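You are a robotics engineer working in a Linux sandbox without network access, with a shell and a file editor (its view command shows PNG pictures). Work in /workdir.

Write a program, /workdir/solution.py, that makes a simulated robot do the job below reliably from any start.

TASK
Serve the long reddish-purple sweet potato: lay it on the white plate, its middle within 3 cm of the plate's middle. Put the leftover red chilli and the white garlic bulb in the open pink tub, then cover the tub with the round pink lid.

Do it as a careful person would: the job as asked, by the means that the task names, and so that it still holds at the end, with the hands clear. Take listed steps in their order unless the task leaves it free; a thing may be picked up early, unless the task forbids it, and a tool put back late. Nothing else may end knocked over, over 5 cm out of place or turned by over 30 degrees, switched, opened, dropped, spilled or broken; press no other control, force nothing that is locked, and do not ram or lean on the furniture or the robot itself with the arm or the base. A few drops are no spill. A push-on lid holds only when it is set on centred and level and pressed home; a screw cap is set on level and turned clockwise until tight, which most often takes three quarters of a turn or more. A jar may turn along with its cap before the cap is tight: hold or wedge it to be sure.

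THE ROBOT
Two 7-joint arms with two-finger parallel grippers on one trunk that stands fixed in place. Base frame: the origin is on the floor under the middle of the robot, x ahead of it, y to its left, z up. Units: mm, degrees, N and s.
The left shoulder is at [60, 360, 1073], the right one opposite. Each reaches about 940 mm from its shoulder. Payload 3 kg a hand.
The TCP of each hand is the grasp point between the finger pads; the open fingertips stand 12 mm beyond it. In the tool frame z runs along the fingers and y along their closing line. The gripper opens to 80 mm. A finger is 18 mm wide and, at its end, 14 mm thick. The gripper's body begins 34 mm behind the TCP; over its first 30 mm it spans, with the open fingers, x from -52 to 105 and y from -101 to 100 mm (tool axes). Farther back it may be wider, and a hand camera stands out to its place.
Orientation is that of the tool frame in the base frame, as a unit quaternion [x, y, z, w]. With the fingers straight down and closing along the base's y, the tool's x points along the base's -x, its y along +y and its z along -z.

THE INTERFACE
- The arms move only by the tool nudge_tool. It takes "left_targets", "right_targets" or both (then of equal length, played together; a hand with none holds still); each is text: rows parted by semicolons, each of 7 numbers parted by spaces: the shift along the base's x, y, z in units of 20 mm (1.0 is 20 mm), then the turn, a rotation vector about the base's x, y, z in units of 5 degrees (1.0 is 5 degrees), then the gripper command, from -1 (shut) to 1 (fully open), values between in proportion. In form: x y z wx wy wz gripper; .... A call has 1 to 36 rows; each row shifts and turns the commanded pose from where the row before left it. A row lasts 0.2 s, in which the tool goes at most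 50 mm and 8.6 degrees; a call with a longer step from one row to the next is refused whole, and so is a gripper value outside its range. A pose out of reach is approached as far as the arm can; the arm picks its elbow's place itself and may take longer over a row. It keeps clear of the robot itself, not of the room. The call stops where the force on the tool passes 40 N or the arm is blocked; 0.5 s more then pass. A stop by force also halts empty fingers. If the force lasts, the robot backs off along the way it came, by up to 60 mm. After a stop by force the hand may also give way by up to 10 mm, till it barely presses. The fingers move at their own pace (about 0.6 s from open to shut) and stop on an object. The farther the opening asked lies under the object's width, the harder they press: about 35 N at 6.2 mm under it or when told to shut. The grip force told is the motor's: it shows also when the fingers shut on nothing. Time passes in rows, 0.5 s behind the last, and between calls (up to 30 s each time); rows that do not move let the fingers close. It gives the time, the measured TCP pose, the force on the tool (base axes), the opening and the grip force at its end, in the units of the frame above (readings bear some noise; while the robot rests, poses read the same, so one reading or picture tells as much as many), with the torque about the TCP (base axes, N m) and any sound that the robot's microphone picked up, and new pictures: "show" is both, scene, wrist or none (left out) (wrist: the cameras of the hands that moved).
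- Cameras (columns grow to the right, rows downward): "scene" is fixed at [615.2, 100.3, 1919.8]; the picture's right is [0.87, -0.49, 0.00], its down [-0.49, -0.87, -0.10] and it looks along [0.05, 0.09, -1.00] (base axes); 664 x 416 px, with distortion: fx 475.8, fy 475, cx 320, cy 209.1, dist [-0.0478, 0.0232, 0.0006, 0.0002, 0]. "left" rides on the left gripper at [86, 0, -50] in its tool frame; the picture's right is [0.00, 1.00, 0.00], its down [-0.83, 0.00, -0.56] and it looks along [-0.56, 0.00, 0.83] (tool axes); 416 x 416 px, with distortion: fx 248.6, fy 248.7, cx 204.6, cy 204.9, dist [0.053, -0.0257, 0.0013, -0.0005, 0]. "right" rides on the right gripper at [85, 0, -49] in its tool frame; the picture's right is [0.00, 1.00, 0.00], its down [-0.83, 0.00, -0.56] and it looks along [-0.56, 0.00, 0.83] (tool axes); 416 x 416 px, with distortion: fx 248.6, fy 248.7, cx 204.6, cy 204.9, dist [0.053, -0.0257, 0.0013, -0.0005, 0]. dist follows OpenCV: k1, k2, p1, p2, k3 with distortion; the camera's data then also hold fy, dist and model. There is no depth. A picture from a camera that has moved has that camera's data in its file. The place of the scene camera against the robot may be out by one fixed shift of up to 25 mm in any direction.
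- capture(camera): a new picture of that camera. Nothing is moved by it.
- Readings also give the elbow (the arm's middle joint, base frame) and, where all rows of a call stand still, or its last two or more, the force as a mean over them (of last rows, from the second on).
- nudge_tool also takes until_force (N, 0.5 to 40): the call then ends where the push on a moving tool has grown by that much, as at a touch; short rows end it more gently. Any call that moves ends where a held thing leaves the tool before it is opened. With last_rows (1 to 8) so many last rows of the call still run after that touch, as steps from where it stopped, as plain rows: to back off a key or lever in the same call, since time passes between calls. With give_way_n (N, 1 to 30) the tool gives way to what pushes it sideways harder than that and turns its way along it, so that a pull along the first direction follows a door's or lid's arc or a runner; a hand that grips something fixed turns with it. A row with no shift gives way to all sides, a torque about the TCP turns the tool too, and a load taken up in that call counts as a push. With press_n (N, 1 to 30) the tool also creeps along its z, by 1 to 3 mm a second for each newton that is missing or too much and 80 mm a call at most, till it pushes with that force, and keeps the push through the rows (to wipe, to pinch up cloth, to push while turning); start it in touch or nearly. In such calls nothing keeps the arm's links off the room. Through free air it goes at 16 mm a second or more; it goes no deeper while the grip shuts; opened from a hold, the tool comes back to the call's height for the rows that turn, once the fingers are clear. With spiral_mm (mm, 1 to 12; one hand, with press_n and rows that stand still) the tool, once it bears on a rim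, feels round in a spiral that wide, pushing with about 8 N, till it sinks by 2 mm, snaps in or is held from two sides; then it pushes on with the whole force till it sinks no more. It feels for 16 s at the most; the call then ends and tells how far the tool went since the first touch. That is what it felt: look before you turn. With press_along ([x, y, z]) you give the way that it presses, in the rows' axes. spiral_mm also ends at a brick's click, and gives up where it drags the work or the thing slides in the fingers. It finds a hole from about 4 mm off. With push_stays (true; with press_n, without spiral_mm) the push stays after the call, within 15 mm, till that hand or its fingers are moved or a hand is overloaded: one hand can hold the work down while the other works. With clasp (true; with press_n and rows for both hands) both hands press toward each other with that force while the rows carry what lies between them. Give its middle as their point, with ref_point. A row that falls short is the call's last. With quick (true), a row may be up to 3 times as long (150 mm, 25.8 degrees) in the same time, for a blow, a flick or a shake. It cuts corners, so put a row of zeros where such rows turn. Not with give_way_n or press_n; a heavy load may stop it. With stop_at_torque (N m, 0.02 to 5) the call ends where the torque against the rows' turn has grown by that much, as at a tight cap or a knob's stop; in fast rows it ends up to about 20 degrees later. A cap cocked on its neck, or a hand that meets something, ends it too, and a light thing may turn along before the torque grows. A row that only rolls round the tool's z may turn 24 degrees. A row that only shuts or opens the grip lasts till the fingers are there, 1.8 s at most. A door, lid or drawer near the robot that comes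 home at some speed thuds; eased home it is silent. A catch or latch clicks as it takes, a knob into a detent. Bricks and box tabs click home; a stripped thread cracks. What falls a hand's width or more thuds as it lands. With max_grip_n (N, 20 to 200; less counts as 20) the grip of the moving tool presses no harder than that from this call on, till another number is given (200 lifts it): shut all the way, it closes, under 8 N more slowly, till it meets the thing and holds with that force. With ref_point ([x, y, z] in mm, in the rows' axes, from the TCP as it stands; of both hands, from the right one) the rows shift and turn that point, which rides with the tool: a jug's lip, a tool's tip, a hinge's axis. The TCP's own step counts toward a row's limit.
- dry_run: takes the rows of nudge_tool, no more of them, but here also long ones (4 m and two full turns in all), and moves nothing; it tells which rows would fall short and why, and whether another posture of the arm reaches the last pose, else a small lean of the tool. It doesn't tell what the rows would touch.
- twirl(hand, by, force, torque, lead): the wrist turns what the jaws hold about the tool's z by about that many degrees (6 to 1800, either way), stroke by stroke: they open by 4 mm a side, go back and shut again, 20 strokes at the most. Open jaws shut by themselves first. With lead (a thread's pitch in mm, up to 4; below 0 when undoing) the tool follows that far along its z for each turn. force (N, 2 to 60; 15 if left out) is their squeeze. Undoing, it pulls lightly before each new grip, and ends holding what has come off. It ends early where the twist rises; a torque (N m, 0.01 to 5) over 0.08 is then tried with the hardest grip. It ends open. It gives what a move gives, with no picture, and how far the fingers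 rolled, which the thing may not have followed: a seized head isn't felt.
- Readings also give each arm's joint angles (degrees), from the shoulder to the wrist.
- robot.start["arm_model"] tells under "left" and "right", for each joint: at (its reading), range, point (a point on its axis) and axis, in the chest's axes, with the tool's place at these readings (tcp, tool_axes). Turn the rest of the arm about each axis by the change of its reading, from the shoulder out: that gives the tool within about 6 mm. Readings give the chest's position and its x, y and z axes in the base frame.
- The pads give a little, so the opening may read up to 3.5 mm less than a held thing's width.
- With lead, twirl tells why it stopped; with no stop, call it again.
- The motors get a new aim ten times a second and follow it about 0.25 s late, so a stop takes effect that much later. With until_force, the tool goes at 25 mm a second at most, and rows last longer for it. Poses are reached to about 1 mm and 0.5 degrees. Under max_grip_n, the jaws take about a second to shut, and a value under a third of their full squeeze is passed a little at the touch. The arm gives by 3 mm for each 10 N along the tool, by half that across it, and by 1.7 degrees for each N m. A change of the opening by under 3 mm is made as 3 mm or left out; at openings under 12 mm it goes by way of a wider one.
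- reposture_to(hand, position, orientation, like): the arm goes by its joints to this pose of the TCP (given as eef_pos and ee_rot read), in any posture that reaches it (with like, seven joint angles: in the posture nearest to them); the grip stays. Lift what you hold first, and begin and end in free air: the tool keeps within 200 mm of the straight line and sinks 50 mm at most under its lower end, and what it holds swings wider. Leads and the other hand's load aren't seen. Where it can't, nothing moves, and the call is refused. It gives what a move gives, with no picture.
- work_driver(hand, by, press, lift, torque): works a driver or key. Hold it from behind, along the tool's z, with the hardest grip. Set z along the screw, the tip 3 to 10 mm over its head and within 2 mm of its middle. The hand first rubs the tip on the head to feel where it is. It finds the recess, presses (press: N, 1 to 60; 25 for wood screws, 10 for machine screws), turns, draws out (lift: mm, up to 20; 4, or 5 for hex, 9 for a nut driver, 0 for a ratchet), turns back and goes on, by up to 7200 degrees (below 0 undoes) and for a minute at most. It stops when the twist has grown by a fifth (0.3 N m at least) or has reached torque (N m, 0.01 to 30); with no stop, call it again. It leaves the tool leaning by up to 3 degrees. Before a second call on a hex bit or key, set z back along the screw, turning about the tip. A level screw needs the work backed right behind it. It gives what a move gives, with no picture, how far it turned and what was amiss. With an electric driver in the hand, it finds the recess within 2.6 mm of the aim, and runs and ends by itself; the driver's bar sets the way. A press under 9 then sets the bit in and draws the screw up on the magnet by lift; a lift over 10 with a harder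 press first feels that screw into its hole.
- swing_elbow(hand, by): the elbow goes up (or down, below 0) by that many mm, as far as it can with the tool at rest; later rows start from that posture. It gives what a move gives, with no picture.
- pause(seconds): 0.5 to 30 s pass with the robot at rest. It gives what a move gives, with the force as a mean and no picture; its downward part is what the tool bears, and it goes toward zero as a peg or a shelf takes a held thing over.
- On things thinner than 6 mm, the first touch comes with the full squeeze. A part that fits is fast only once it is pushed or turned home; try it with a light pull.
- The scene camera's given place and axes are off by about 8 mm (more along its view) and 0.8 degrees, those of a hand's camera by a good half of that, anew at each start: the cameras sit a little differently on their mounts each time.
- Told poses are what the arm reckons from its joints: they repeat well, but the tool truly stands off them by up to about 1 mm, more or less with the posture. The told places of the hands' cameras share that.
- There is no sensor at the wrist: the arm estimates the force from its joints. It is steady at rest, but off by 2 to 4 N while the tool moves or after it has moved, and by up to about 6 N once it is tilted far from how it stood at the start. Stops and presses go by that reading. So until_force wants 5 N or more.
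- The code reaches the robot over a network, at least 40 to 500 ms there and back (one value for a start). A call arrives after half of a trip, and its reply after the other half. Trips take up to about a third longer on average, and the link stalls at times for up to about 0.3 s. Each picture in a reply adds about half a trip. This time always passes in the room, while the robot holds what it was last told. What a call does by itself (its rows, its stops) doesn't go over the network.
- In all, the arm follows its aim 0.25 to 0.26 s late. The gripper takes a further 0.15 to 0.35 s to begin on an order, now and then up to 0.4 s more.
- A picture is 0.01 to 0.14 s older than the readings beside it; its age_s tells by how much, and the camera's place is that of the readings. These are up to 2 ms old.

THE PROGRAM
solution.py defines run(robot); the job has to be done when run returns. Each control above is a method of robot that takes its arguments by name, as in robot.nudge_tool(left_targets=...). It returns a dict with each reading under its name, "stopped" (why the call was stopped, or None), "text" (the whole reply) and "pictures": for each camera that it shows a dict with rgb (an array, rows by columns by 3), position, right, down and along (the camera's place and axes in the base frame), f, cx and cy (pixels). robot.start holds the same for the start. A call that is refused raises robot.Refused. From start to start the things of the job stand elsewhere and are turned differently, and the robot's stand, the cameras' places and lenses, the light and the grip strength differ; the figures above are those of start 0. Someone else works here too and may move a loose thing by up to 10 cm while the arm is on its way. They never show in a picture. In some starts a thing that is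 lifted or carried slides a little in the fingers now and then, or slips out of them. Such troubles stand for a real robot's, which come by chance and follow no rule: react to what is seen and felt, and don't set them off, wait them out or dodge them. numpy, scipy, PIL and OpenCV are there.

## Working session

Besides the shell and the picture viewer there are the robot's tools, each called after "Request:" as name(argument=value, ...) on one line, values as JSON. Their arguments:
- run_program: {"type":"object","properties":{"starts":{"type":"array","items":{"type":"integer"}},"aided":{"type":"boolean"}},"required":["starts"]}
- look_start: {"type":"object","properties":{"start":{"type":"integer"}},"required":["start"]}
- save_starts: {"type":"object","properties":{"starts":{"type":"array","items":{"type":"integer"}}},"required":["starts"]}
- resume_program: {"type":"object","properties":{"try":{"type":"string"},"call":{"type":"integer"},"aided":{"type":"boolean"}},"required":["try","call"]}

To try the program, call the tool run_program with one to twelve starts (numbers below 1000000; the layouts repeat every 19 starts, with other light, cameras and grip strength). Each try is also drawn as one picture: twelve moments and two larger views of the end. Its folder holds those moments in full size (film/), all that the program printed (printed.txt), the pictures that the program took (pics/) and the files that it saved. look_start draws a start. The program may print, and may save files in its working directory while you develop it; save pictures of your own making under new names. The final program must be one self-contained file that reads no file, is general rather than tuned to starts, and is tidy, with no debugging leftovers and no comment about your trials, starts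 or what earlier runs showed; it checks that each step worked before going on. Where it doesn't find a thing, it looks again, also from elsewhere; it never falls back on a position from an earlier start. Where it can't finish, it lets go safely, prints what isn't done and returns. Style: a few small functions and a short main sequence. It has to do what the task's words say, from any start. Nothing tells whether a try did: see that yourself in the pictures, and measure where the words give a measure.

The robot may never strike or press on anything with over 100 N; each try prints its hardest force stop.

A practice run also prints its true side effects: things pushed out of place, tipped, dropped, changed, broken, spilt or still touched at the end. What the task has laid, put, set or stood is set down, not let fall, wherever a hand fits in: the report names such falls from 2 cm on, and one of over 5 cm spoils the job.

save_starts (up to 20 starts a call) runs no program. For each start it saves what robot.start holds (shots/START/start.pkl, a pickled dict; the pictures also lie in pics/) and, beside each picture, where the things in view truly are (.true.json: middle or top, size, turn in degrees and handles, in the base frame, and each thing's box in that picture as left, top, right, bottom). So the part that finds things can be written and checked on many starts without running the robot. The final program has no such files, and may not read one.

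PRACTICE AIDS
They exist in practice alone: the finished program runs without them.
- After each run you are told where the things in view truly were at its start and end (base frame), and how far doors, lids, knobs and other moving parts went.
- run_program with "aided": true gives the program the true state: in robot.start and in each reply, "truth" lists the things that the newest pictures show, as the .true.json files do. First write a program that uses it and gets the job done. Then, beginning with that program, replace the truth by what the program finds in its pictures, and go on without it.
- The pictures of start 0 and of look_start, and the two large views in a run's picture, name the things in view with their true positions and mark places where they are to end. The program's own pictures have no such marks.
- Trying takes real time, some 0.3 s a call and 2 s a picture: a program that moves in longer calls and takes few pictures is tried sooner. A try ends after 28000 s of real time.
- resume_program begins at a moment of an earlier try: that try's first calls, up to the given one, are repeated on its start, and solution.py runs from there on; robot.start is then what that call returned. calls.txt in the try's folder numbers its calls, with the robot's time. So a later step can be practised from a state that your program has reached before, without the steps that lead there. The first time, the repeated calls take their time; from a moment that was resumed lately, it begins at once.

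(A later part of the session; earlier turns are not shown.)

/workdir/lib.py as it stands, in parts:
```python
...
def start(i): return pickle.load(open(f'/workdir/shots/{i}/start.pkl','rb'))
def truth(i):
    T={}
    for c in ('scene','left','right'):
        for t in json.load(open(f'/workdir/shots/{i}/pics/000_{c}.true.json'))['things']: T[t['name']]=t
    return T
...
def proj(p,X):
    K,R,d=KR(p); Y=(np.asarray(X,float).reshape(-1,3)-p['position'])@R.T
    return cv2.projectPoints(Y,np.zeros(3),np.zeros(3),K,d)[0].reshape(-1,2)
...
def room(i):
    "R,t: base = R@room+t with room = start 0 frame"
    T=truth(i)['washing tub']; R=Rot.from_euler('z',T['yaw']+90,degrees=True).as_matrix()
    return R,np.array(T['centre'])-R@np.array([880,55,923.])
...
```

View /workdir/v/m.png

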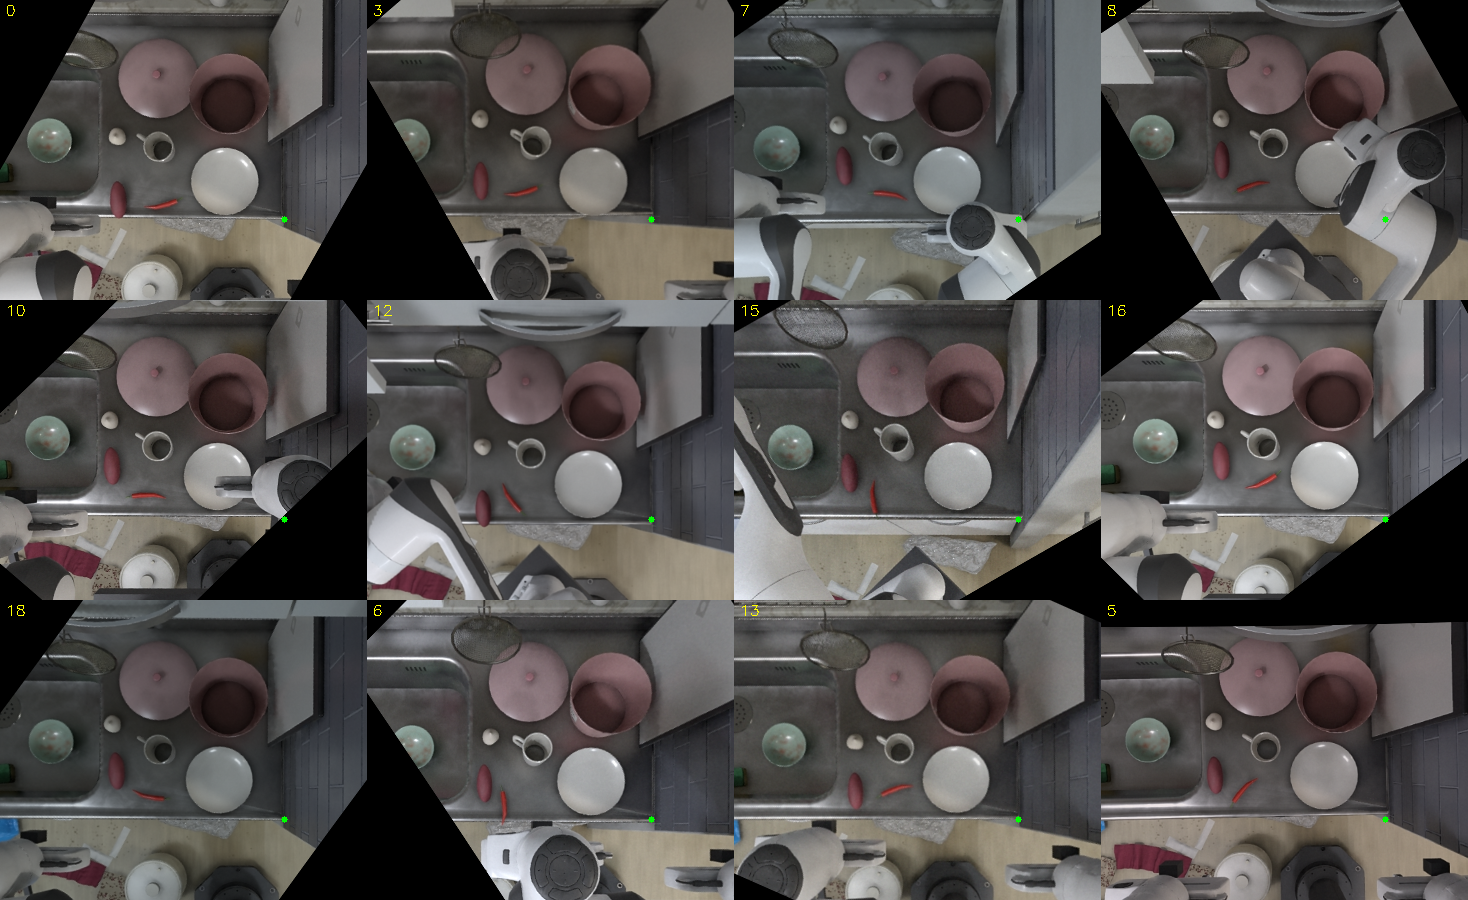

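Request:
save_starts(starts=[19,20,21,22,23,24,25,26,27,28,29,30,31,32,33,34,35,36,37,38])

```text
shots/19: start.pkl, pics/000_scene.true.json, pics/000_right.true.json, pics/000_left.true.json
shots/20: start.pkl, pics/000_scene.true.json, pics/000_right.true.json, pics/000_left.true.json
shots/21: start.pkl, pics/000_scene.true.json, pics/000_right.true.json, pics/000_left.true.json
shots/22: start.pkl, pics/000_scene.true.json, pics/000_right.true.json, pics/000_left.true.json
shots/23: start.pkl, pics/000_scene.true.json, pics/000_right.true.json, pics/000_left.true.json
shots/24: start.pkl, pics/000_scene.true.json, pics/000_right.true.json, pics/000_left.true.json
shots/25: start.pkl, pics/000_scene.true.json, pics/000_right.true.json, pics/000_left.true.json
shots/26: start.pkl, pics/000_scene.true.json, pics/000_right.true.json, pics/000_left.true.json
shots/27: start.pkl, pics/000_scene.true.json, pics/000_right.true.json, pics/000_left.true.json
shots/28: start.pkl, pics/000_scene.true.json, pics/000_right.true.json, pics/000_left.true.json
shots/29: start.pkl, pics/000_scene.true.json, pics/000_right.true.json, pics/000_left.true.json
shots/30: start.pkl, pics/000_scene.true.json, pics/000_right.true.json, pics/000_left.true.json
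shots/31: start.pkl, pics/000_scene.true.json, pics/000_right.true.json, pics/000_left.true.json
shots/32: start.pkl, pics/000_scene.true.json, pics/000_right.true.json, pics/000_left.true.json
shots/33: start.pkl, pics/000_scene.true.json, pics/000_right.true.json, pics/000_left.true.json
shots/34: start.pkl, pics/000_scene.true.json, pics/000_right.true.json, pics/000_left.true.json
shots/35: start.pkl, pics/000_scene.true.json, pics/000_right.true.json, pics/000_left.true.json
shots/36: start.pkl, pics/000_scene.true.json, pics/000_right.true.json, pics/000_left.true.json
shots/37: start.pkl, pics/000_scene.true.json, pics/000_right.true.json, pics/000_left.true.json
shots/38: start.pkl, pics/000_scene.true.json, pics/000_right.true.json, pics/000_left.true.json
```

```bash
cd /workdir; cat > t6.py <<'E'
from lib import *
for i in (0,19,38,3,22,8,27):
    s=start(i);T=truth(i);print(i,s['left_eef_pos'],s['pictures']['scene']['position'],s['pictures']['scene']['f'],T['chilli']['centre'],T['chilli']['yaw'],T['garlic']['centre'])
# colour statistics in log chroma after grey-world on counter
from collections import defaultdict
D=defaultdict(list)
for i in range(39):
  s=start(i);T=truth(i);R,t=room(i)
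  for c in ('scene','left'):
    p=s['pictures'][c];im=cv2.GaussianBlur(p['rgb'].astype(np.float32),(0,0),.8)+4
    def samp(X):
        uv=proj(p,X);ok=(uv[:,0]>2)&(uv[:,1]>2)&(uv[:,0]<im.shape[1]-3)&(uv[:,1]<(410 if c=='scene' else 285));uv=uv[ok].round().astype(int);return np.log(im[uv[:,1],uv[:,0]])
    X,Y=np.meshgrid(np.arange(570,1050,10.),np.arange(-80,700,10.));g=samp(np.c_[X.ravel(),Y.ravel(),np.full(X.size,860)]@R.T+t)
    ab=np.c_[g[:,0]-g[:,1],g[:,2]-g[:,1]];m=np.median(ab,0)
    for k in range(5): w=np.linalg.norm(ab-m,axis=1)<.06;m=ab[w].mean(0)
    L=np.median(g[w,1]);D[c,'grey'].append([*m,L])
    for n,off in (('sweet potato',[0,0,10]),('chilli',[0,0,3]),('garlic',[0,0,0]),('plate',[0,0,-5]),('tub lid',[-50,40,-5]),('washing tub',[0,0,63]),('wall',0)):
        C=np.array(T[n]['centre'])+R@off if n!='wall' else R@[650,-104,920]+t
        v=samp(C+np.random.default_rng(0).normal(size=(300,3))*(8 if c=='scene' else 5))
        if len(v)<200: continue
        f=np.c_[v[:,0]-v[:,1]-m[0],v[:,2]-v[:,1]-m[1],v[:,1]-L]
        if n in('chilli','sweet potato'): f=f[f[:,0]>=np.percentile(f[:,0],75)]
        if n=='garlic': f=f[f[:,2]>=np.percentile(f[:,2],60)]
        D[c,n].append(np.median(f,0))
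np.set_printoptions(precision=2)
for k,v in D.items(): print(k,len(v),*np.percentile(v,[0,10,50,90,100],axis=0).T)
E
python3 t6.py
```

```text
0 [549.2, 410.0, 1202.8] [ 615.2  100.3 1919.8] 475.8 [579.0, 252.0, 867.0] 104.0 [780.0, 385.0, 882.0]
19 [436.2, 323.4, 1297.5] [ 500.    11.5 1869.9] 446.2 [578.0, 252.0, 867.0] 104.0 [780.0, 385.0, 882.0]
38 [502.0, 388.7, 1265.0] [ 477.6   80.1 1875.9] 541.2 [578.0, 252.0, 867.0] 104.0 [780.0, 385.0, 882.0]
3 [467.1, 327.3, 1207.8] [ 546.1  366.2 1896.8] 465.9 [610.0, 280.0, 867.0] 104.0 [825.0, 403.0, 882.0]
22 [484.4, 403.2, 1259.1] [ 592.   213.7 1941. ] 433.8 [609.0, 280.0, 867.0] 104.0 [824.0, 403.0, 882.0]
8 [393.1, 464.2, 1213.0] [ 222.1  579.7 2003.3] 541.2 [190.0, 626.0, 867.0] -27.0 [262.0, 833.0, 882.0]
27 [365.6, 415.4, 1226.1] [ 284.   590.8 1970.6] 460.0 [190.0, 626.0, 867.0] -27.0 [263.0, 833.0, 882.0]
('scene', 'grey') 39 [-0.04 -0.01  0.01  0.04  0.05] [-0.08 -0.04 -0.01  0.    0.01] [4.15 4.27 4.4  4.49 4.64]
('scene', 'sweet potato') 39 [0.01 0.5  0.57 0.64 0.67] [0.02 0.09 0.11 0.12 0.14] [-0.89 -0.68 -0.37 -0.11 -0.02]
('scene', 'chilli') 39 [0.02 0.59 0.84 1.05 1.15] [-0.1  -0.08 -0.04 -0.01  0.01] [-0.77 -0.64 -0.32 -0.11  0.01]
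('scene', 'garlic') 39 [0.01 0.01 0.02 0.03 0.05] [-0.07 -0.05 -0.03 -0.03 -0.01] [-0.1   0.39  0.68  0.85  0.92]
('scene', 'plate') 39 [-0.02 -0.02 -0.01 -0.01 -0.01] [-0.    0.    0.01  0.01  0.02] [0.21 0.59 0.71 0.76 0.82]
('scene', 'tub lid') 39 [0.14 0.14 0.14 0.16 0.17] [0.03 0.03 0.04 0.04 0.05] [0.15 0.23 0.32 0.41 0.44]
('scene', 'washing tub') 39 [0.28 0.3  0.36 0.4  0.42] [-0.02 -0.01  0.01  0.03  0.04] [-0.98 -0.76 -0.48 -0.16 -0.04]
('scene', 'wall') 38 [-0.04 -0.03 -0.02 -0.01 -0.  ] [0.04 0.05 0.08 0.11 0.12] [-0.72 -0.47 -0.28 -0.04  0.85]
('left', 'grey') 39 [-0.02 -0.02  0.01  0.04  0.12] [-0.08 -0.04 -0.01  0.01  0.02] [4.12 4.23 4.36 4.52 5.07]
('left', 'sweet potato') 36 [0.51 0.53 0.57 0.6  0.62] [0.11 0.12 0.13 0.15 0.16] [-0.37 -0.33 -0.19 -0.11 -0.04]
('left', 'chilli') 36 [0.7  0.88 0.99 1.12 1.23] [-0.13 -0.12 -0.08 -0.04 -0.01] [-0.61 -0.53 -0.39 -0.31 -0.25]
('left', 'garlic') 36 [-0.    0.    0.01  0.02  0.02] [-0.04 -0.03 -0.02 -0.02 -0.02] [0.77 0.8  0.84 0.89 0.95]
('left', 'tub lid') 26 [0.13 0.14 0.14 0.14 0.15] [0.03 0.04 0.04 0.05 0.05] [0.26 0.33 0.37 0.4  0.42]
('left', 'plate') 35 [-0.02 -0.02 -0.02 -0.02 -0.01] [0.   0.01 0.01 0.01 0.02] [0.23 0.62 0.75 0.8  0.85]
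('left', 'washing tub') 5 [0.22 0.23 0.24 0.25 0.25] [0.03 0.03 0.04 0.04 0.04] [-0.23 -0.22 -0.01  0.08  0.1 ]
('left', 'wall') 3 [-0.04 -0.04 -0.02 -0.02 -0.02] [0.1  0.1  0.11 0.12 0.12] [-1.   -0.97 -0.83 -0.77 -0.75]
```

```bash
cd /workdir; cat > t7.py <<'E'
from lib import *
from scipy import ndimage
COUNTER=860
def yaw_matrix(d): return Rot.from_euler('z',d,degrees=True).as_matrix()
def tones(rgb):
    log=np.log(cv2.GaussianBlur(rgb.astype(np.float32),(0,0),.8)+4)
    t=np.dstack([log[...,0]-log[...,1],log[...,2]-log[...,1],log[...,1]])
    f=t[::4,::4].reshape(-1,3);g=np.median(f,0)
    for _ in range(6):
        w=np.hypot(*(f-g)[:,:2].T)<.05;g=np.median(f[w],0)
    return t-g
def plan(p,t,c,R,step=4,half=640):
    a=np.arange(-half,half,step);U,V=np.meshgrid(a,a,indexing='ij')
    X=np.stack([U,V,0*U],-1).reshape(-1,3)@R.T+c
    uv=proj(p,X).reshape(*U.shape,2).astype(np.float32)
    return cv2.remap(t,uv[...,0],uv[...,1],cv2.INTER_LINEAR,borderValue=(np.nan,)*3),a
def corner(p,dbg=False):
    t=tones(p['rgb']).astype(np.float32);c=p['position']+p['along']*(COUNTER-p['position'][2])/p['along'][2]
    top,a=plan(p,t,c,np.eye(3))
    gu,gv=np.nan_to_num(np.gradient(top[...,2]));m=np.hypot(gu,gv);i,j=np.nonzero(m>.06)
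    def straight(h):
        s=0
        for d in (h,h+90):
            n=np.array([np.cos(np.radians(d)),np.sin(np.radians(d))]);al=(gu[i,j]*n[0]+gv[i,j]*n[1])/m[i,j];k=abs(al)>.97
            s+=(np.bincount((i[k]*n[0]+j[k]*n[1]+1000).astype(int),np.sign(al[k]))**2).sum()
        return s
    ahead=np.degrees(np.arctan2(c[1],c[0]))
    h=max(ahead-10+np.arange(-45,45,.5),key=straight);R=yaw_matrix(h)
    top,a=plan(p,t,c,R)
    red,blue,light=np.moveaxis(top,2,0)
    def mean(f,u0,u1,v0,v1):
        U,V=np.meshgrid(*[np.arange(-400,401,4)]*2,indexing='ij');k=((U>=u0)&(U<=u1)&(V>=v0)&(V<=v1)).astype(np.float32)
        return cv2.filter2D(np.nan_to_num(f).astype(np.float32),-1,k/k.sum(),borderType=cv2.BORDER_CONSTANT)
    ridge=np.clip((light-np.roll(light,-3,0))/.4,0,1)
    floor=np.clip(-blue/.12-.3,0,1);tile=np.clip((blue-red)/.1,0,1)*(light<.2)
    S=mean(ridge,0,0,0,400)+mean(floor,-200,0,-100,400)-2*mean(floor,0,200,0,400)+mean(tile,0,200,-40,0)-mean(tile,0,200,0,40)+.5*mean(tile,0,200,-150,0)
    i,j=np.unravel_index(S.argmax(),S.shape)
    if dbg: return np.nan_to_num(np.dstack([floor,ridge,tile])*255).astype(np.uint8)[::-1,::-1]
    return h,c+R@[a[i],a[j],0],S.max()
if __name__=='__main__':
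    for i in range(39):
        R,t=room(i);h,c,s=corner(start(i)['pictures']['scene'])
        print(i,round(h-np.degrees(np.arctan2(R[1,0],R[0,0])),1),(R.T@(c-t)-[543,-104,860])[:2].round(),round(s,2),end=' | ' if i%3<2 else '\n')
    W=[corner(start(i)['pictures']['scene'],True) for i in (0,7,8,10,15,16,27,29)]
    Image.fromarray(np.vstack([np.hstack(W[:4]),np.hstack(W[4:])])).save('v/m.png')
E
time python3 t7.py
```

```text
0 0.0 [  4. -32.] 1.88 | 1 -0.3 [-10. -38.] 2.51 | 2 0.2 [ 9. -0.] 2.43
3 -0.1 [14. -7.] 2.1 | 4 0.3 [ 10. -15.] 2.4 | 5 0.9 [ 17. -11.] 2.38
6 0.1 [ -2. -10.] 2.14 | 7 0.1 [ -2. 211.] 1.49 | 8 -0.2 [ 20. 135.] 1.48
9 0.1 [-8. -9.] 2.36 | 10 -0.1 [13. 23.] 1.57 | 11 0.2 [-18.  -8.] 2.32
12 0.1 [-12.  -3.] 2.43 | 13 -0.2 [ 5. -3.] 2.31 | 14 -0.4 [14.  9.] 2.29
15 -0.1 [  9. -12.] 1.83 | 16 -0.1 [ 16. -14.] 1.83 | 17 0.2 [ 11. -17.] 2.08
18 -0.4 [3. 5.] 2.14 | 19 -0.1 [11.  5.] 2.14 | 20 -0.2 [ -8. -16.] 2.41
21 0.1 [10.  9.] 2.34 | 22 0.1 [  7. -38.] 2.21 | 23 0.1 [5. 2.] 2.02
24 0.0 [-13. -24.] 1.98 | 25 -0.2 [-11.  15.] 2.4 | 26 0.1 [-1.  4.] 2.34
27 0.3 [ -95. -267.] 1.6 | 28 -0.1 [ 1. -7.] 2.04 | 29 -0.8 [ -2. 236.] 1.26
30 -0.6 [ 7. -8.] 2.18 | 31 -0.2 [22.  3.] 2.45 | 32 0.1 [  8. -27.] 1.98
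33 -0.1 [10. 12.] 2.17 | 34 0.1 [16. 80.] 2.19 | 35 0.1 [-8. -7.] 2.02
36 0.1 [ -2. -16.] 2.19 | 37 -0.5 [ 0. -6.] 2.35 | 38 -0.9 [  5. -11.] 2.06
real	0m12.488s
user	0m19.746s
sys	0m1.203s
```

View /workdir/v/m.png

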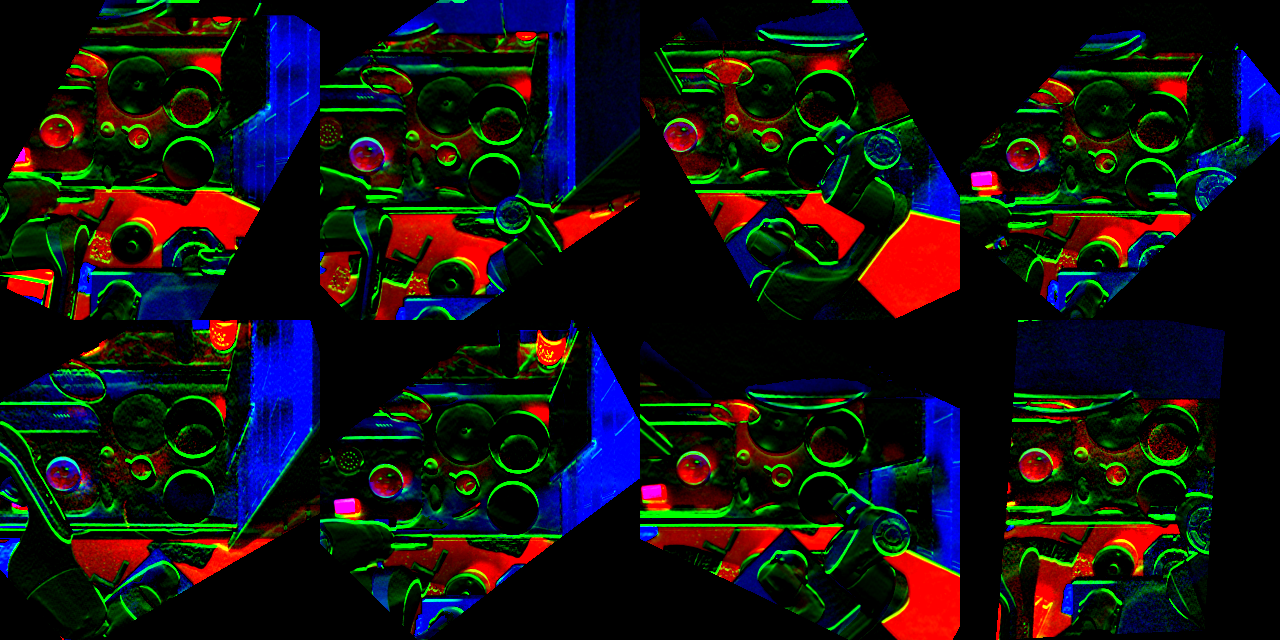

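```bash
cd /workdir; ls; cat lib.py base.py geo.py kin.py
```

```text
base.py
geo.py
handview.py
kin.py
lib.py
mont.py
pics
runs
shots
solution.py
start0
t1.py
t2.py
t3.py
t4.py
t5.py
t6.py
t7.py
v
import pickle,json,numpy as np,cv2
from PIL import Image
from scipy.spatial.transform import Rotation as Rot
np.set_printoptions(precision=1,suppress=True,linewidth=200)
def start(i): return pickle.load(open(f'/workdir/shots/{i}/start.pkl','rb'))
def truth(i):
    T={}
    for c in ('scene','left','right'):
        for t in json.load(open(f'/workdir/shots/{i}/pics/000_{c}.true.json'))['things']: T[t['name']]=t
    return T
def loadpic(p):
    d=json.load(open(p[:-4]+'.json')); d={k:(np.array(v) if isinstance(v,list) else v) for k,v in d.items()}
    d['rgb']=np.array(Image.open(p).convert('RGB')); return d
def KR(p):
    return np.array([[p['f'],0,p['cx']],[0,p.get('fy',p['f']),p['cy']],[0,0,1.]]),np.array([p['right'],p['down'],p['along']]),np.array(p.get('dist',np.zeros(5)),float)
def proj(p,X):
    K,R,d=KR(p); Y=(np.asarray(X,float).reshape(-1,3)-p['position'])@R.T
    return cv2.projectPoints(Y,np.zeros(3),np.zeros(3),K,d)[0].reshape(-1,2)
def rays(p,uv):
    K,R,d=KR(p); n=cv2.undistortPoints(np.asarray(uv,float).reshape(-1,1,2),K,d).reshape(-1,2)
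    v=np.c_[n,np.ones(len(n))]@R; return v/np.linalg.norm(v,axis=1,keepdims=True)
def onz(p,uv,z):
    v=rays(p,uv); return p['position']+v*((z-p['position'][2])/v[:,2])[:,None]
def room(i):
    "R,t: base = R@room+t with room = start 0 frame"
    T=truth(i)['washing tub']; R=Rot.from_euler('z',T['yaw']+90,degrees=True).as_matrix()
    return R,np.array(T['centre'])-R@np.array([880,55,923.])
def tri(obs):
    A=np.zeros((3,3));b=np.zeros(3);L=[]
    for p,uv,(R,t) in obs:
        v=R.T@rays(p,[uv])[0]; o=R.T@(p['position']-t); M=np.eye(3)-np.outer(v,v); A+=M;b+=M@o;L.append((M,o))
    X=np.linalg.solve(A,b); return X,[round(float(np.linalg.norm(M@(X-o))),1) for M,o in L]
import numpy as np, cv2, pickle
from scipy.spatial.transform import Rotation as Rot
np.set_printoptions(precision=1,suppress=True,linewidth=200)
DOWN=Rot.from_quat([0,1,0,0])
def ori(yaw=0,pitch=0,spin=0):
    "fingers lean by pitch toward heading yaw; spin about the fingers' axis (about up)"
    return Rot.from_euler('z',yaw,degrees=True)*Rot.from_euler('y',-pitch,degrees=True)*Rot.from_euler('z',spin,degrees=True)*DOWN
class Arm:
    def __init__(s,robot,hand):
        s.r=robot;s.h=hand;s.last=robot.start;s.g=s.last[hand+'_opening']/40-1;s.g=min(1,s.g+0.01);s.sync()
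    def sync(s):
        s.p=np.array(s.last[s.h+'_eef_pos']);s.R=Rot.from_quat(s.last[s.h+'_ee_rot'])
    def rows(s,way,step=35,turn=7):
        p,R=s.p,s.R;out=[]
        for q,Q in way:
            q=np.array(q,float);w=(Q*R.inv()).as_rotvec(degrees=True)
            n=int(max(1,np.ceil(np.linalg.norm(q-p)/step),np.ceil(np.linalg.norm(w)/turn)))
            out+=[list((q-p)/n/20)+list(w/n/5)+[s.g]]*n;p,R=q,Q
        return out
    def txt(s,rows): return '; '.join(' '.join(f'{v:.4f}' for v in r) for r in rows)
    def go(s,*way,step=35,turn=7,**kw):
        rows=s.rows(way,step,turn)
        for i in range(0,len(rows),36):
            k=dict(kw)
            if i+36<len(rows):k.pop('show',None)
            s.last=s.r.nudge_tool(**{s.h+'_targets':s.txt(rows[i:i+36])},**k)
            if s.last['stopped']: print('STOPPED',s.last['stopped']);break
        s.sync()
        print('at',s.p,'err',s.p-way[-1][0],round(np.degrees((s.R*way[-1][1].inv()).magnitude()),1),'F',s.last[s.h+'_contact_force'],'q',s.last[s.h+'_joint angles'],'el',s.last[s.h+'_elbow'],'op',s.last[s.h+'_opening'])
        return s.last
    def grip(s,mm,**kw):
        s.g=mm/40-1
        s.last=s.r.nudge_tool(**{s.h+'_targets':s.txt([[0]*6+[s.g]]*3)},**kw)
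        print('grip',s.last[s.h+'_opening'],s.last[s.h+'_grasp_force'],s.last[s.h+'_contact_force']);return s.last
    def dry(s,*way):
        return s.r.dry_run(**{s.h+'_targets':s.txt(s.rows(way,4000,170))})
from lib import *
from scipy.spatial import ConvexHull
from scipy.optimize import minimize
DOWN=Rot.from_quat([0,1,0,0])
def ori(yaw=0,pitch=0,spin=0):
    return Rot.from_euler('z',yaw,degrees=True)*Rot.from_euler('y',-pitch,degrees=True)*Rot.from_euler('z',spin,degrees=True)*DOWN
def surf(V,d=4):
    V=np.array(V,float);H=ConvexHull(V);out=[]
    for s in H.simplices:
        a,b,c=V[s];n=int(max(np.linalg.norm(a-b),np.linalg.norm(a-c),np.linalg.norm(b-c))/d)+1
        i,j=np.meshgrid(range(n+1),range(n+1));m=i+j<=n
        out.append(a+np.outer(i[m]/n,b-a)+np.outer(j[m]/n,c-a))
    P=np.vstack(out);_,k=np.unique(np.round(P/d*1.2),axis=0,return_index=True);return np.vstack([V,P[k]])
def sym(L): return [(sx*x,sy*y,z) for x,y,z in L for sx in(1,-1) for sy in (1,-1)]
def box(x0,x1,y0,y1,z0,z1): return [(x,y,z) for x in(x0,x1) for y in(y0,y1) for z in(z0,z1)]
def cyl(r,z0,z1): return [(r*np.cos(a),r*np.sin(a),z) for a in np.linspace(0,6.283,16,endpoint=False) for z in(z0,z1)]
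body=surf(sym([(15,93,-34),(19,50,-34),(16,100,-42),(21,100,-95),(20,90,-106),(32,15,-85),(32,15,-106)])+[(0,-104,-90),(0,-104,-110),(0,-92,-122),(0,-45,-126)])
c=Rot.from_euler('y',-34,degrees=True)
cam=surf(c.apply(box(-16,16,-16,16,-16,16))+[89,0,-63]); stick=surf([(30,y,z) for y in(-5,5) for z in (-87,-97)]+[(80,y,z) for y in(-5,5) for z in (-63,-73)])
rest=np.vstack([surf(box(-52,-29,-16,16,-80,-46)),surf(cyl(44,-107,-290),8),surf([(x*sx,y,z) for sx in(1,-1) for x,y in((42,0),(38,72),(24,88)) for z in(-113,-145)],8)])
def fingers(w):
    f=surf([(x,w/2+y,z) for x in(-1,1) for x,y,z in ((9*x,0,12),(9*x,14,12),(10.5*x,0,-34),(10.5*x,26,-34))]); return np.vstack([f,f*[1,-1,1]])
def hand(w): return np.vstack([body,cam,stick,rest,fingers(w)])
def tubclear(P):
    "P rel. to tub foot centre"
    r=np.hypot(P[:,0]*105/102.5,P[:,1]*105/108);z=P[:,2]
    inner=(79.5+(103-79.5)*np.minimum(z,126)/126-r)*.983
    d=np.where(z>126,np.hypot(np.maximum(inner,0),z-126),np.maximum(inner,z-126))
    return np.minimum(d,z-5).min()
def wristdist(p,R,S):
    z=R.apply([0,0,1.]);c=p-207*z;v=S-c;a=v@z;b=np.linalg.norm(v-a*z);return np.hypot(a,b-88)
if __name__=='__main__':
  for w,S,margin in ((60,(60,360,1073),4),(60,(160,360,1073),4),(60,(347,212,1073),4),(26,(60,360,1073),4)):
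    H=hand(w);S=np.array(S)-[880,55,860];res=[]
    az=np.degrees(np.arctan2(-S[1],-S[0]))
    for sp in (-170,-130,-90,-50,-10,50,90,130):
        def f(x): return x[:3],ori(x[3],x[4],x[5])
        cons=[{'type':'ineq','fun':lambda x:tubclear(f(x)[1].apply(H)+x[:3])-margin},{'type':'ineq','fun':lambda x:708-wristdist(*f(x),S)},{'type':'ineq','fun':lambda x:25-abs(x[5]-sp)}]
        best=None
        for t0 in (25,35):
            r=minimize(lambda x:x[2],[20,-5,100,az,t0,sp],method='COBYLA',constraints=cons,options=dict(maxiter=700,rhobeg=8))
            if r.maxcv<.3 and (best is None or r.x[2]<best[2]): best=r.x
        print(w,S,sp,best)
from geo import *
class Kin:
    def __init__(s,st,hand='left'):
        m=st['arm_model'][hand];c=np.array(st['chest position'])
        s.at=np.radians(m['at']);s.rng=np.radians(m['range']);s.pt=np.array(m['point'])+c;s.ax=np.array(m['axis']);s.ax/=np.linalg.norm(s.ax,axis=1,keepdims=True)
        s.tcp=np.array(m['tcp'])+c;s.R=Rot.from_matrix(np.array(m['tool_axes']).T).as_matrix()
    def fk(s,q):
        E=Rot.from_rotvec(s.ax*(q-s.at)[:,None]).as_matrix();R=np.eye(3);t=np.zeros(3);P=[];A=[]
        for e,p,a in zip(E,s.pt,s.ax):
            P.append(R@p+t);A.append(R@a);t=t+R@(p-e@p);R=R@e
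        return R@s.tcp+t,R@s.R,np.array(P),np.array(A)
    def ik(s,q,p,R,w=np.ones(7),n=8,pull=0,home=None):
        for i in range(n):
            t,Q,P,A=s.fk(q);e=np.r_[(p-t)/1000,.3*Rot.from_matrix(R@Q.T).as_rotvec()]
            J=np.vstack([np.cross(A,t-P).T/1000,.3*A.T])*w
            Ji=J.T@np.linalg.inv(J@J.T+1e-5*np.eye(6))
            q=q+w*(Ji@e)
            if pull and i==0: q=q+w*((np.eye(7)-Ji@J)@(pull*(home-q)/w))
        return q
def line(p,R,q,Q):
    w=(Q*R.inv()).as_rotvec();n=int(max(1,np.ceil(np.linalg.norm(q-p)/35),np.ceil(np.degrees(np.linalg.norm(w))/7)))
    return [(p+(q-p)*k/n,Rot.from_rotvec(w*k/n)*R) for k in range(1,n+1)]
if __name__=='__main__':
    st=start(0);K=Kin(st)
    seqs=[[([450,420,1250],ori(0,35),[-5.6, -49.8, -3.9, 147.5, 3.0, 47.4, -10.5]),([450,150,1250],ori(0,35),[-2.4, -43.8, 28.2, 139.0, 7.1, 48.6, 21.6]),([450,150,1400],ori(0,56),[-6.7, -49.1, 27.2, 130.1, 3.3, 41.4, 20.7]),([450,500,1400],ori(0,56),[0.8, -50.8, -16.3, 134.8, 1.1, 39.9, -16.9]),([500,500,1100],ori(-25,35),[20.2, -35.2, -42.5, 150.7, 3.9, 31.5, -49.5]),([500,100,1080],ori(0,35),[-10.8, -23.4, 43.5, 146.9, -9.7, 21.4, 42.7]),([620,260,1080],ori(0,0),[-11.3, 3.4, 21.8, 113.3, -1.0, 63.3, 10.7]),([620,100,1100],ori(0,0),[-0.4, 12.4, 27.5, 99.9, -5.8, 69.4, 28.8])],
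    [([400,200,1150],ori(0,0,s),q) for s,q in ((0,[5.7, -34.8, 15.9, 139.0, 9.2, 74.9, 16.5]),(-45,[15.6, -33.6, 7.9, 139.1, 4.6, 74.4, -24.1]),(-90,[25.2, -33.2, 0.0, 139.1, 0.0, 74.2, -64.9]),(-135,[34.7, -33.6, -7.7, 139.1, -4.5, 74.4, -105.4]),(-180,[44.2, -34.7, -15.6, 139.0, -9.2, 74.9, -146.4]))]+[([450,200,1100],ori(0,35,-180),[30.4, -37.5, -6.9, 159.5, -36.8, 30.1, -128.6])]]
    for seq in seqs:
        q=np.radians(st['left_joint angles']);p=np.array(st['left_eef_pos']);R=DOWN
        for t,Q,obs in seq:
            t=np.array(t,float)
            for a,b in line(p,R,t,Q): q=K.ik(q,a,b.as_matrix(),n=3)
            p,R=t,Q;print(np.degrees(q)-obs,K.fk(np.radians(obs))[0]-t); q=np.radians(obs)
```

```bash
cd /workdir; cat t3.py; echo ------; cat t7.py; echo -----; cat solution.py | tail -60; ls runs; cat mont.py
```

```text
from geo import *
def ball(c,r):
    v=np.random.default_rng(0).normal(size=(300,3));return c+r*v/np.linalg.norm(v,axis=1,keepdims=True)
def lowest(H,R,margin,S,reach):
    P=R.apply(H);P=P[P[:,2]<110];z=R.apply([0,0,1.])
    def hz(g):
        r=np.hypot((P[None,:,0]+g[:,:1])*105/102.5,(P[None,:,1]+g[:,1:])*105/108)+margin
        need=np.where(r>103,126+margin,np.maximum(5,(r-79.5)/23.5*126))
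        h=(need-P[None,:,2]).max(1)
        v=S-(np.c_[g,h]-207*z);a=v@z;b=np.linalg.norm(v-np.outer(a,z),axis=1);d=np.hypot(a,b-88)
        return h+1000*(d>reach)
    G=np.array([(x,y) for x in range(-48,73,8) for y in range(-64,65,8)],float);h=hz(G);c=G[h.argmin()]
    G=c+np.array([(x,y) for x in range(-6,7,1) for y in range(-6,7,1)],float);h=hz(G);return h.min(),G[h.argmin()]

H=np.vstack([hand(56),ball(np.array([0,0,10]),23)]);H=H[ConvexHull(H).vertices.tolist()+list(range(0,len(H),4))]
for S in ((60,360,1073),(110,360,1073)):
  S=np.array(S)-[880,55,860];az=np.degrees(np.arctan2(-S[1],-S[0]))
  for sps in (range(-150,-80,10),range(80,150,10)):
    res=[]
    for d in (-40,-30,-20,-10,0,10,20):
      for t in range(24,46,3):
        for sp in sps:
            R=ori(az+d,t,sp)
            if wristdist(np.array([0,0,70]),R,S)>716+10: continue
            h,xy=lowest(H,R,1.5,S,716);res.append((round(h),d,t,sp,xy))
    res.sort(key=lambda r:r[0]);print(S,*res[:6],sep='\n   ')
------
from lib import *
from scipy import ndimage
COUNTER=860
def yaw_matrix(d): return Rot.from_euler('z',d,degrees=True).as_matrix()
def tones(rgb):
    log=np.log(cv2.GaussianBlur(rgb.astype(np.float32),(0,0),.8)+4)
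    t=np.dstack([log[...,0]-log[...,1],log[...,2]-log[...,1],log[...,1]])
    f=t[::4,::4].reshape(-1,3);g=np.median(f,0)
    for _ in range(6):
        w=np.hypot(*(f-g)[:,:2].T)<.05;g=np.median(f[w],0)
    return t-g
def plan(p,t,c,R,step=4,half=640):
    a=np.arange(-half,half,step);U,V=np.meshgrid(a,a,indexing='ij')
    X=np.stack([U,V,0*U],-1).reshape(-1,3)@R.T+c
    uv=proj(p,X).reshape(*U.shape,2).astype(np.float32)
    return cv2.remap(t,uv[...,0],uv[...,1],cv2.INTER_LINEAR,borderValue=(np.nan,)*3),a
def corner(p,dbg=False):
    t=tones(p['rgb']).astype(np.float32);c=p['position']+p['along']*(COUNTER-p['position'][2])/p['along'][2]
    top,a=plan(p,t,c,np.eye(3))
    gu,gv=np.nan_to_num(np.gradient(top[...,2]));m=np.hypot(gu,gv);i,j=np.nonzero(m>.06)
    def straight(h):
        s=0
        for d in (h,h+90):
            n=np.array([np.cos(np.radians(d)),np.sin(np.radians(d))]);al=(gu[i,j]*n[0]+gv[i,j]*n[1])/m[i,j];k=abs(al)>.97
            s+=(np.bincount((i[k]*n[0]+j[k]*n[1]+1000).astype(int),np.sign(al[k]))**2).sum()
        return s
    ahead=np.degrees(np.arctan2(c[1],c[0]))
    h=max(ahead-10+np.arange(-45,45,.5),key=straight);R=yaw_matrix(h)
    top,a=plan(p,t,c,R)
    red,blue,light=np.moveaxis(top,2,0)
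    def mean(f,u0,u1,v0,v1):
        U,V=np.meshgrid(*[np.arange(-400,401,4)]*2,indexing='ij');k=((U>=u0)&(U<=u1)&(V>=v0)&(V<=v1)).astype(np.float32)
        return cv2.filter2D(np.nan_to_num(f).astype(np.float32),-1,k/k.sum(),borderType=cv2.BORDER_CONSTANT)
    ridge=np.clip((light-np.roll(light,-3,0))/.4,0,1)
    floor=np.clip(-blue/.12-.3,0,1);tile=np.clip((blue-red)/.1,0,1)*(light<.2)
    S=mean(ridge,0,0,0,400)+mean(floor,-200,0,-100,400)-2*mean(floor,0,200,0,400)+mean(tile,0,200,-40,0)-mean(tile,0,200,0,40)+.5*mean(tile,0,200,-150,0)
    i,j=np.unravel_index(S.argmax(),S.shape)
    if dbg: return np.nan_to_num(np.dstack([floor,ridge,tile])*255).astype(np.uint8)[::-1,::-1]
    return h,c+R@[a[i],a[j],0],S.max()
if __name__=='__main__':
    for i in range(39):
        R,t=room(i);h,c,s=corner(start(i)['pictures']['scene'])
        print(i,round(h-np.degrees(np.arctan2(R[1,0],R[0,0])),1),(R.T@(c-t)-[543,-104,860])[:2].round(),round(s,2),end=' | ' if i%3<2 else '\n')
    W=[corner(start(i)['pictures']['scene'],True) for i in (0,7,8,10,15,16,27,29)]
    Image.fromarray(np.vstack([np.hstack(W[:4]),np.hstack(W[4:])])).save('v/m.png')
-----
import numpy as np, cv2, pickle
from scipy.spatial.transform import Rotation as Rot
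np.set_printoptions(precision=1,suppress=True,linewidth=200)
DOWN=Rot.from_quat([0,1,0,0])
def ori(yaw=0,pitch=0,spin=0):
    "fingers lean by pitch toward heading yaw; spin about the fingers' axis (about up)"
    return Rot.from_euler('z',yaw,degrees=True)*Rot.from_euler('y',-pitch,degrees=True)*Rot.from_euler('z',spin,degrees=True)*DOWN
class Arm:
    def __init__(s,robot,hand):
        s.r=robot;s.h=hand;s.last=robot.start;s.g=s.last[hand+'_opening']/40-1;s.g=min(1,s.g+0.01);s.sync()
    def sync(s):
        s.p=np.array(s.last[s.h+'_eef_pos']);s.R=Rot.from_quat(s.last[s.h+'_ee_rot'])
    def rows(s,way,step=35,turn=7):
        p,R=s.p,s.R;out=[]
        for q,Q in way:
            q=np.array(q,float);w=(Q*R.inv()).as_rotvec(degrees=True)
            n=int(max(1,np.ceil(np.linalg.norm(q-p)/step),np.ceil(np.linalg.norm(w)/turn)))
            out+=[list((q-p)/n/20)+list(w/n/5)+[s.g]]*n;p,R=q,Q
        return out
    def txt(s,rows): return '; '.join(' '.join(f'{v:.4f}' for v in r) for r in rows)
    def go(s,*way,step=35,turn=7,**kw):
        rows=s.rows(way,step,turn)
        for i in range(0,len(rows),36):
            k=dict(kw)
            if i+36<len(rows):k.pop('show',None)
            s.last=s.r.nudge_tool(**{s.h+'_targets':s.txt(rows[i:i+36])},**k)
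            if s.last['stopped']: print('STOPPED',s.last['stopped']);break
        s.sync()
        print('at',s.p,'err',s.p-way[-1][0],round(np.degrees((s.R*way[-1][1].inv()).magnitude()),1),'F',s.last[s.h+'_contact_force'],'q',s.last[s.h+'_joint angles'],'el',s.last[s.h+'_elbow'],'op',s.last[s.h+'_opening'])
        return s.last
    def grip(s,mm,**kw):
        s.g=mm/40-1
        s.last=s.r.nudge_tool(**{s.h+'_targets':s.txt([[0]*6+[s.g]]*3)},**kw)
        print('grip',s.last[s.h+'_opening'],s.last[s.h+'_grasp_force'],s.last[s.h+'_contact_force']);return s.last
    def dry(s,*way):
        return s.r.dry_run(**{s.h+'_targets':s.txt(s.rows(way,4000,170))})
def run(robot):
    T={t['name']:t for t in robot.start['truth']}
    C={k:np.array(v['centre']) for k,v in T.items()}
    L=Arm(robot,'left');R=Arm(robot,'right')
    def get(n):
        t=[t for t in L.last['truth'] if t['name']==n]
        return (t[0]['centre'],t[0]['yaw'],t[0]['tilt']) if t else None
    def up(p,z): return np.array([p[0],p[1],z])
    R.go(([280,R.p[1],1250],DOWN),([250,-250,1250],DOWN))
    L.grip(44)
    L.go(([600,300,1150],ori(0,10,-90)),([720,280,1150],ori(-6,36,-180)),show='both')
    p=up(C['tub lid'],902)
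    for t in (30,32,33,34,35,36,38):
        o=ori(-6,t,-180);print(t,L.dry((p+[-60,6,100],o),(p,o))['text'][:150])
    o=ori(-6,36,-180);z=o.apply([0,0,1.]);p=p-3*z
    L.go((p+[-60,6,120],o),show='wrist');L.go((p-50*z,o),step=15,show='wrist');L.go((p,o),until_force=6,show='both');print('KEY',get('tub lid'),get('mug'))
    L.grip(0,max_grip_n=40,show='wrist');print('KEY',get('tub lid'))
    L.go((p+[-3,2,12],o),(p+[-25,12,25],o),step=6,show='wrist');print('KEY',get('tub lid'))
    L.go((p+[-30,12,110],o),(p+[-80,0,150],o),step=15,show='wrist');print('KEY',get('tub lid'),get('sieve'))
    o2=ori(-20,36,-180);q=up(C['washing tub'],902)-3*o2.apply([0,0,1.])+[0,3,0]
    L.go((q+[0,0,150],o2),step=15,show='both');print('KEY',get('tub lid'))
    L.go((q+[0,0,100],o2),until_force=6,show='wrist');print('KEY',get('tub lid'));L.grip(44)
    L.go((L.p+[-50,20,80],o2),([600,300,1150],ori(0,10,-150)),show='both');print('KEY',get('tub lid'))
002_start0
003_start4
004_start0
005_start14
006_start10
006_start16
006_start4
007_start2
import sys,glob,os
from PIL import Image, ImageDraw
def mont(files,out,cols=3,scale=1.0):
    ims=[Image.open(f).convert('RGB') for f in files]
    ims=[im.resize((int(im.width*scale),int(im.height*scale)),Image.LANCZOS) for im in ims]
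    w=max(i.width for i in ims);h=max(i.height for i in ims)
    W=Image.new('RGB',(w*cols,h*((len(ims)+cols-1)//cols)))
    for k,(f,im) in enumerate(zip(files,ims)):
        ImageDraw.Draw(im).text((4,4),os.path.basename(f),fill=(255,255,0));W.paste(im,(w*(k%cols),h*(k//cols)))
    W.save(out)
if __name__=='__main__': mont(sys.argv[4:],sys.argv[1],int(sys.argv[2]),float(sys.argv[3]))
```

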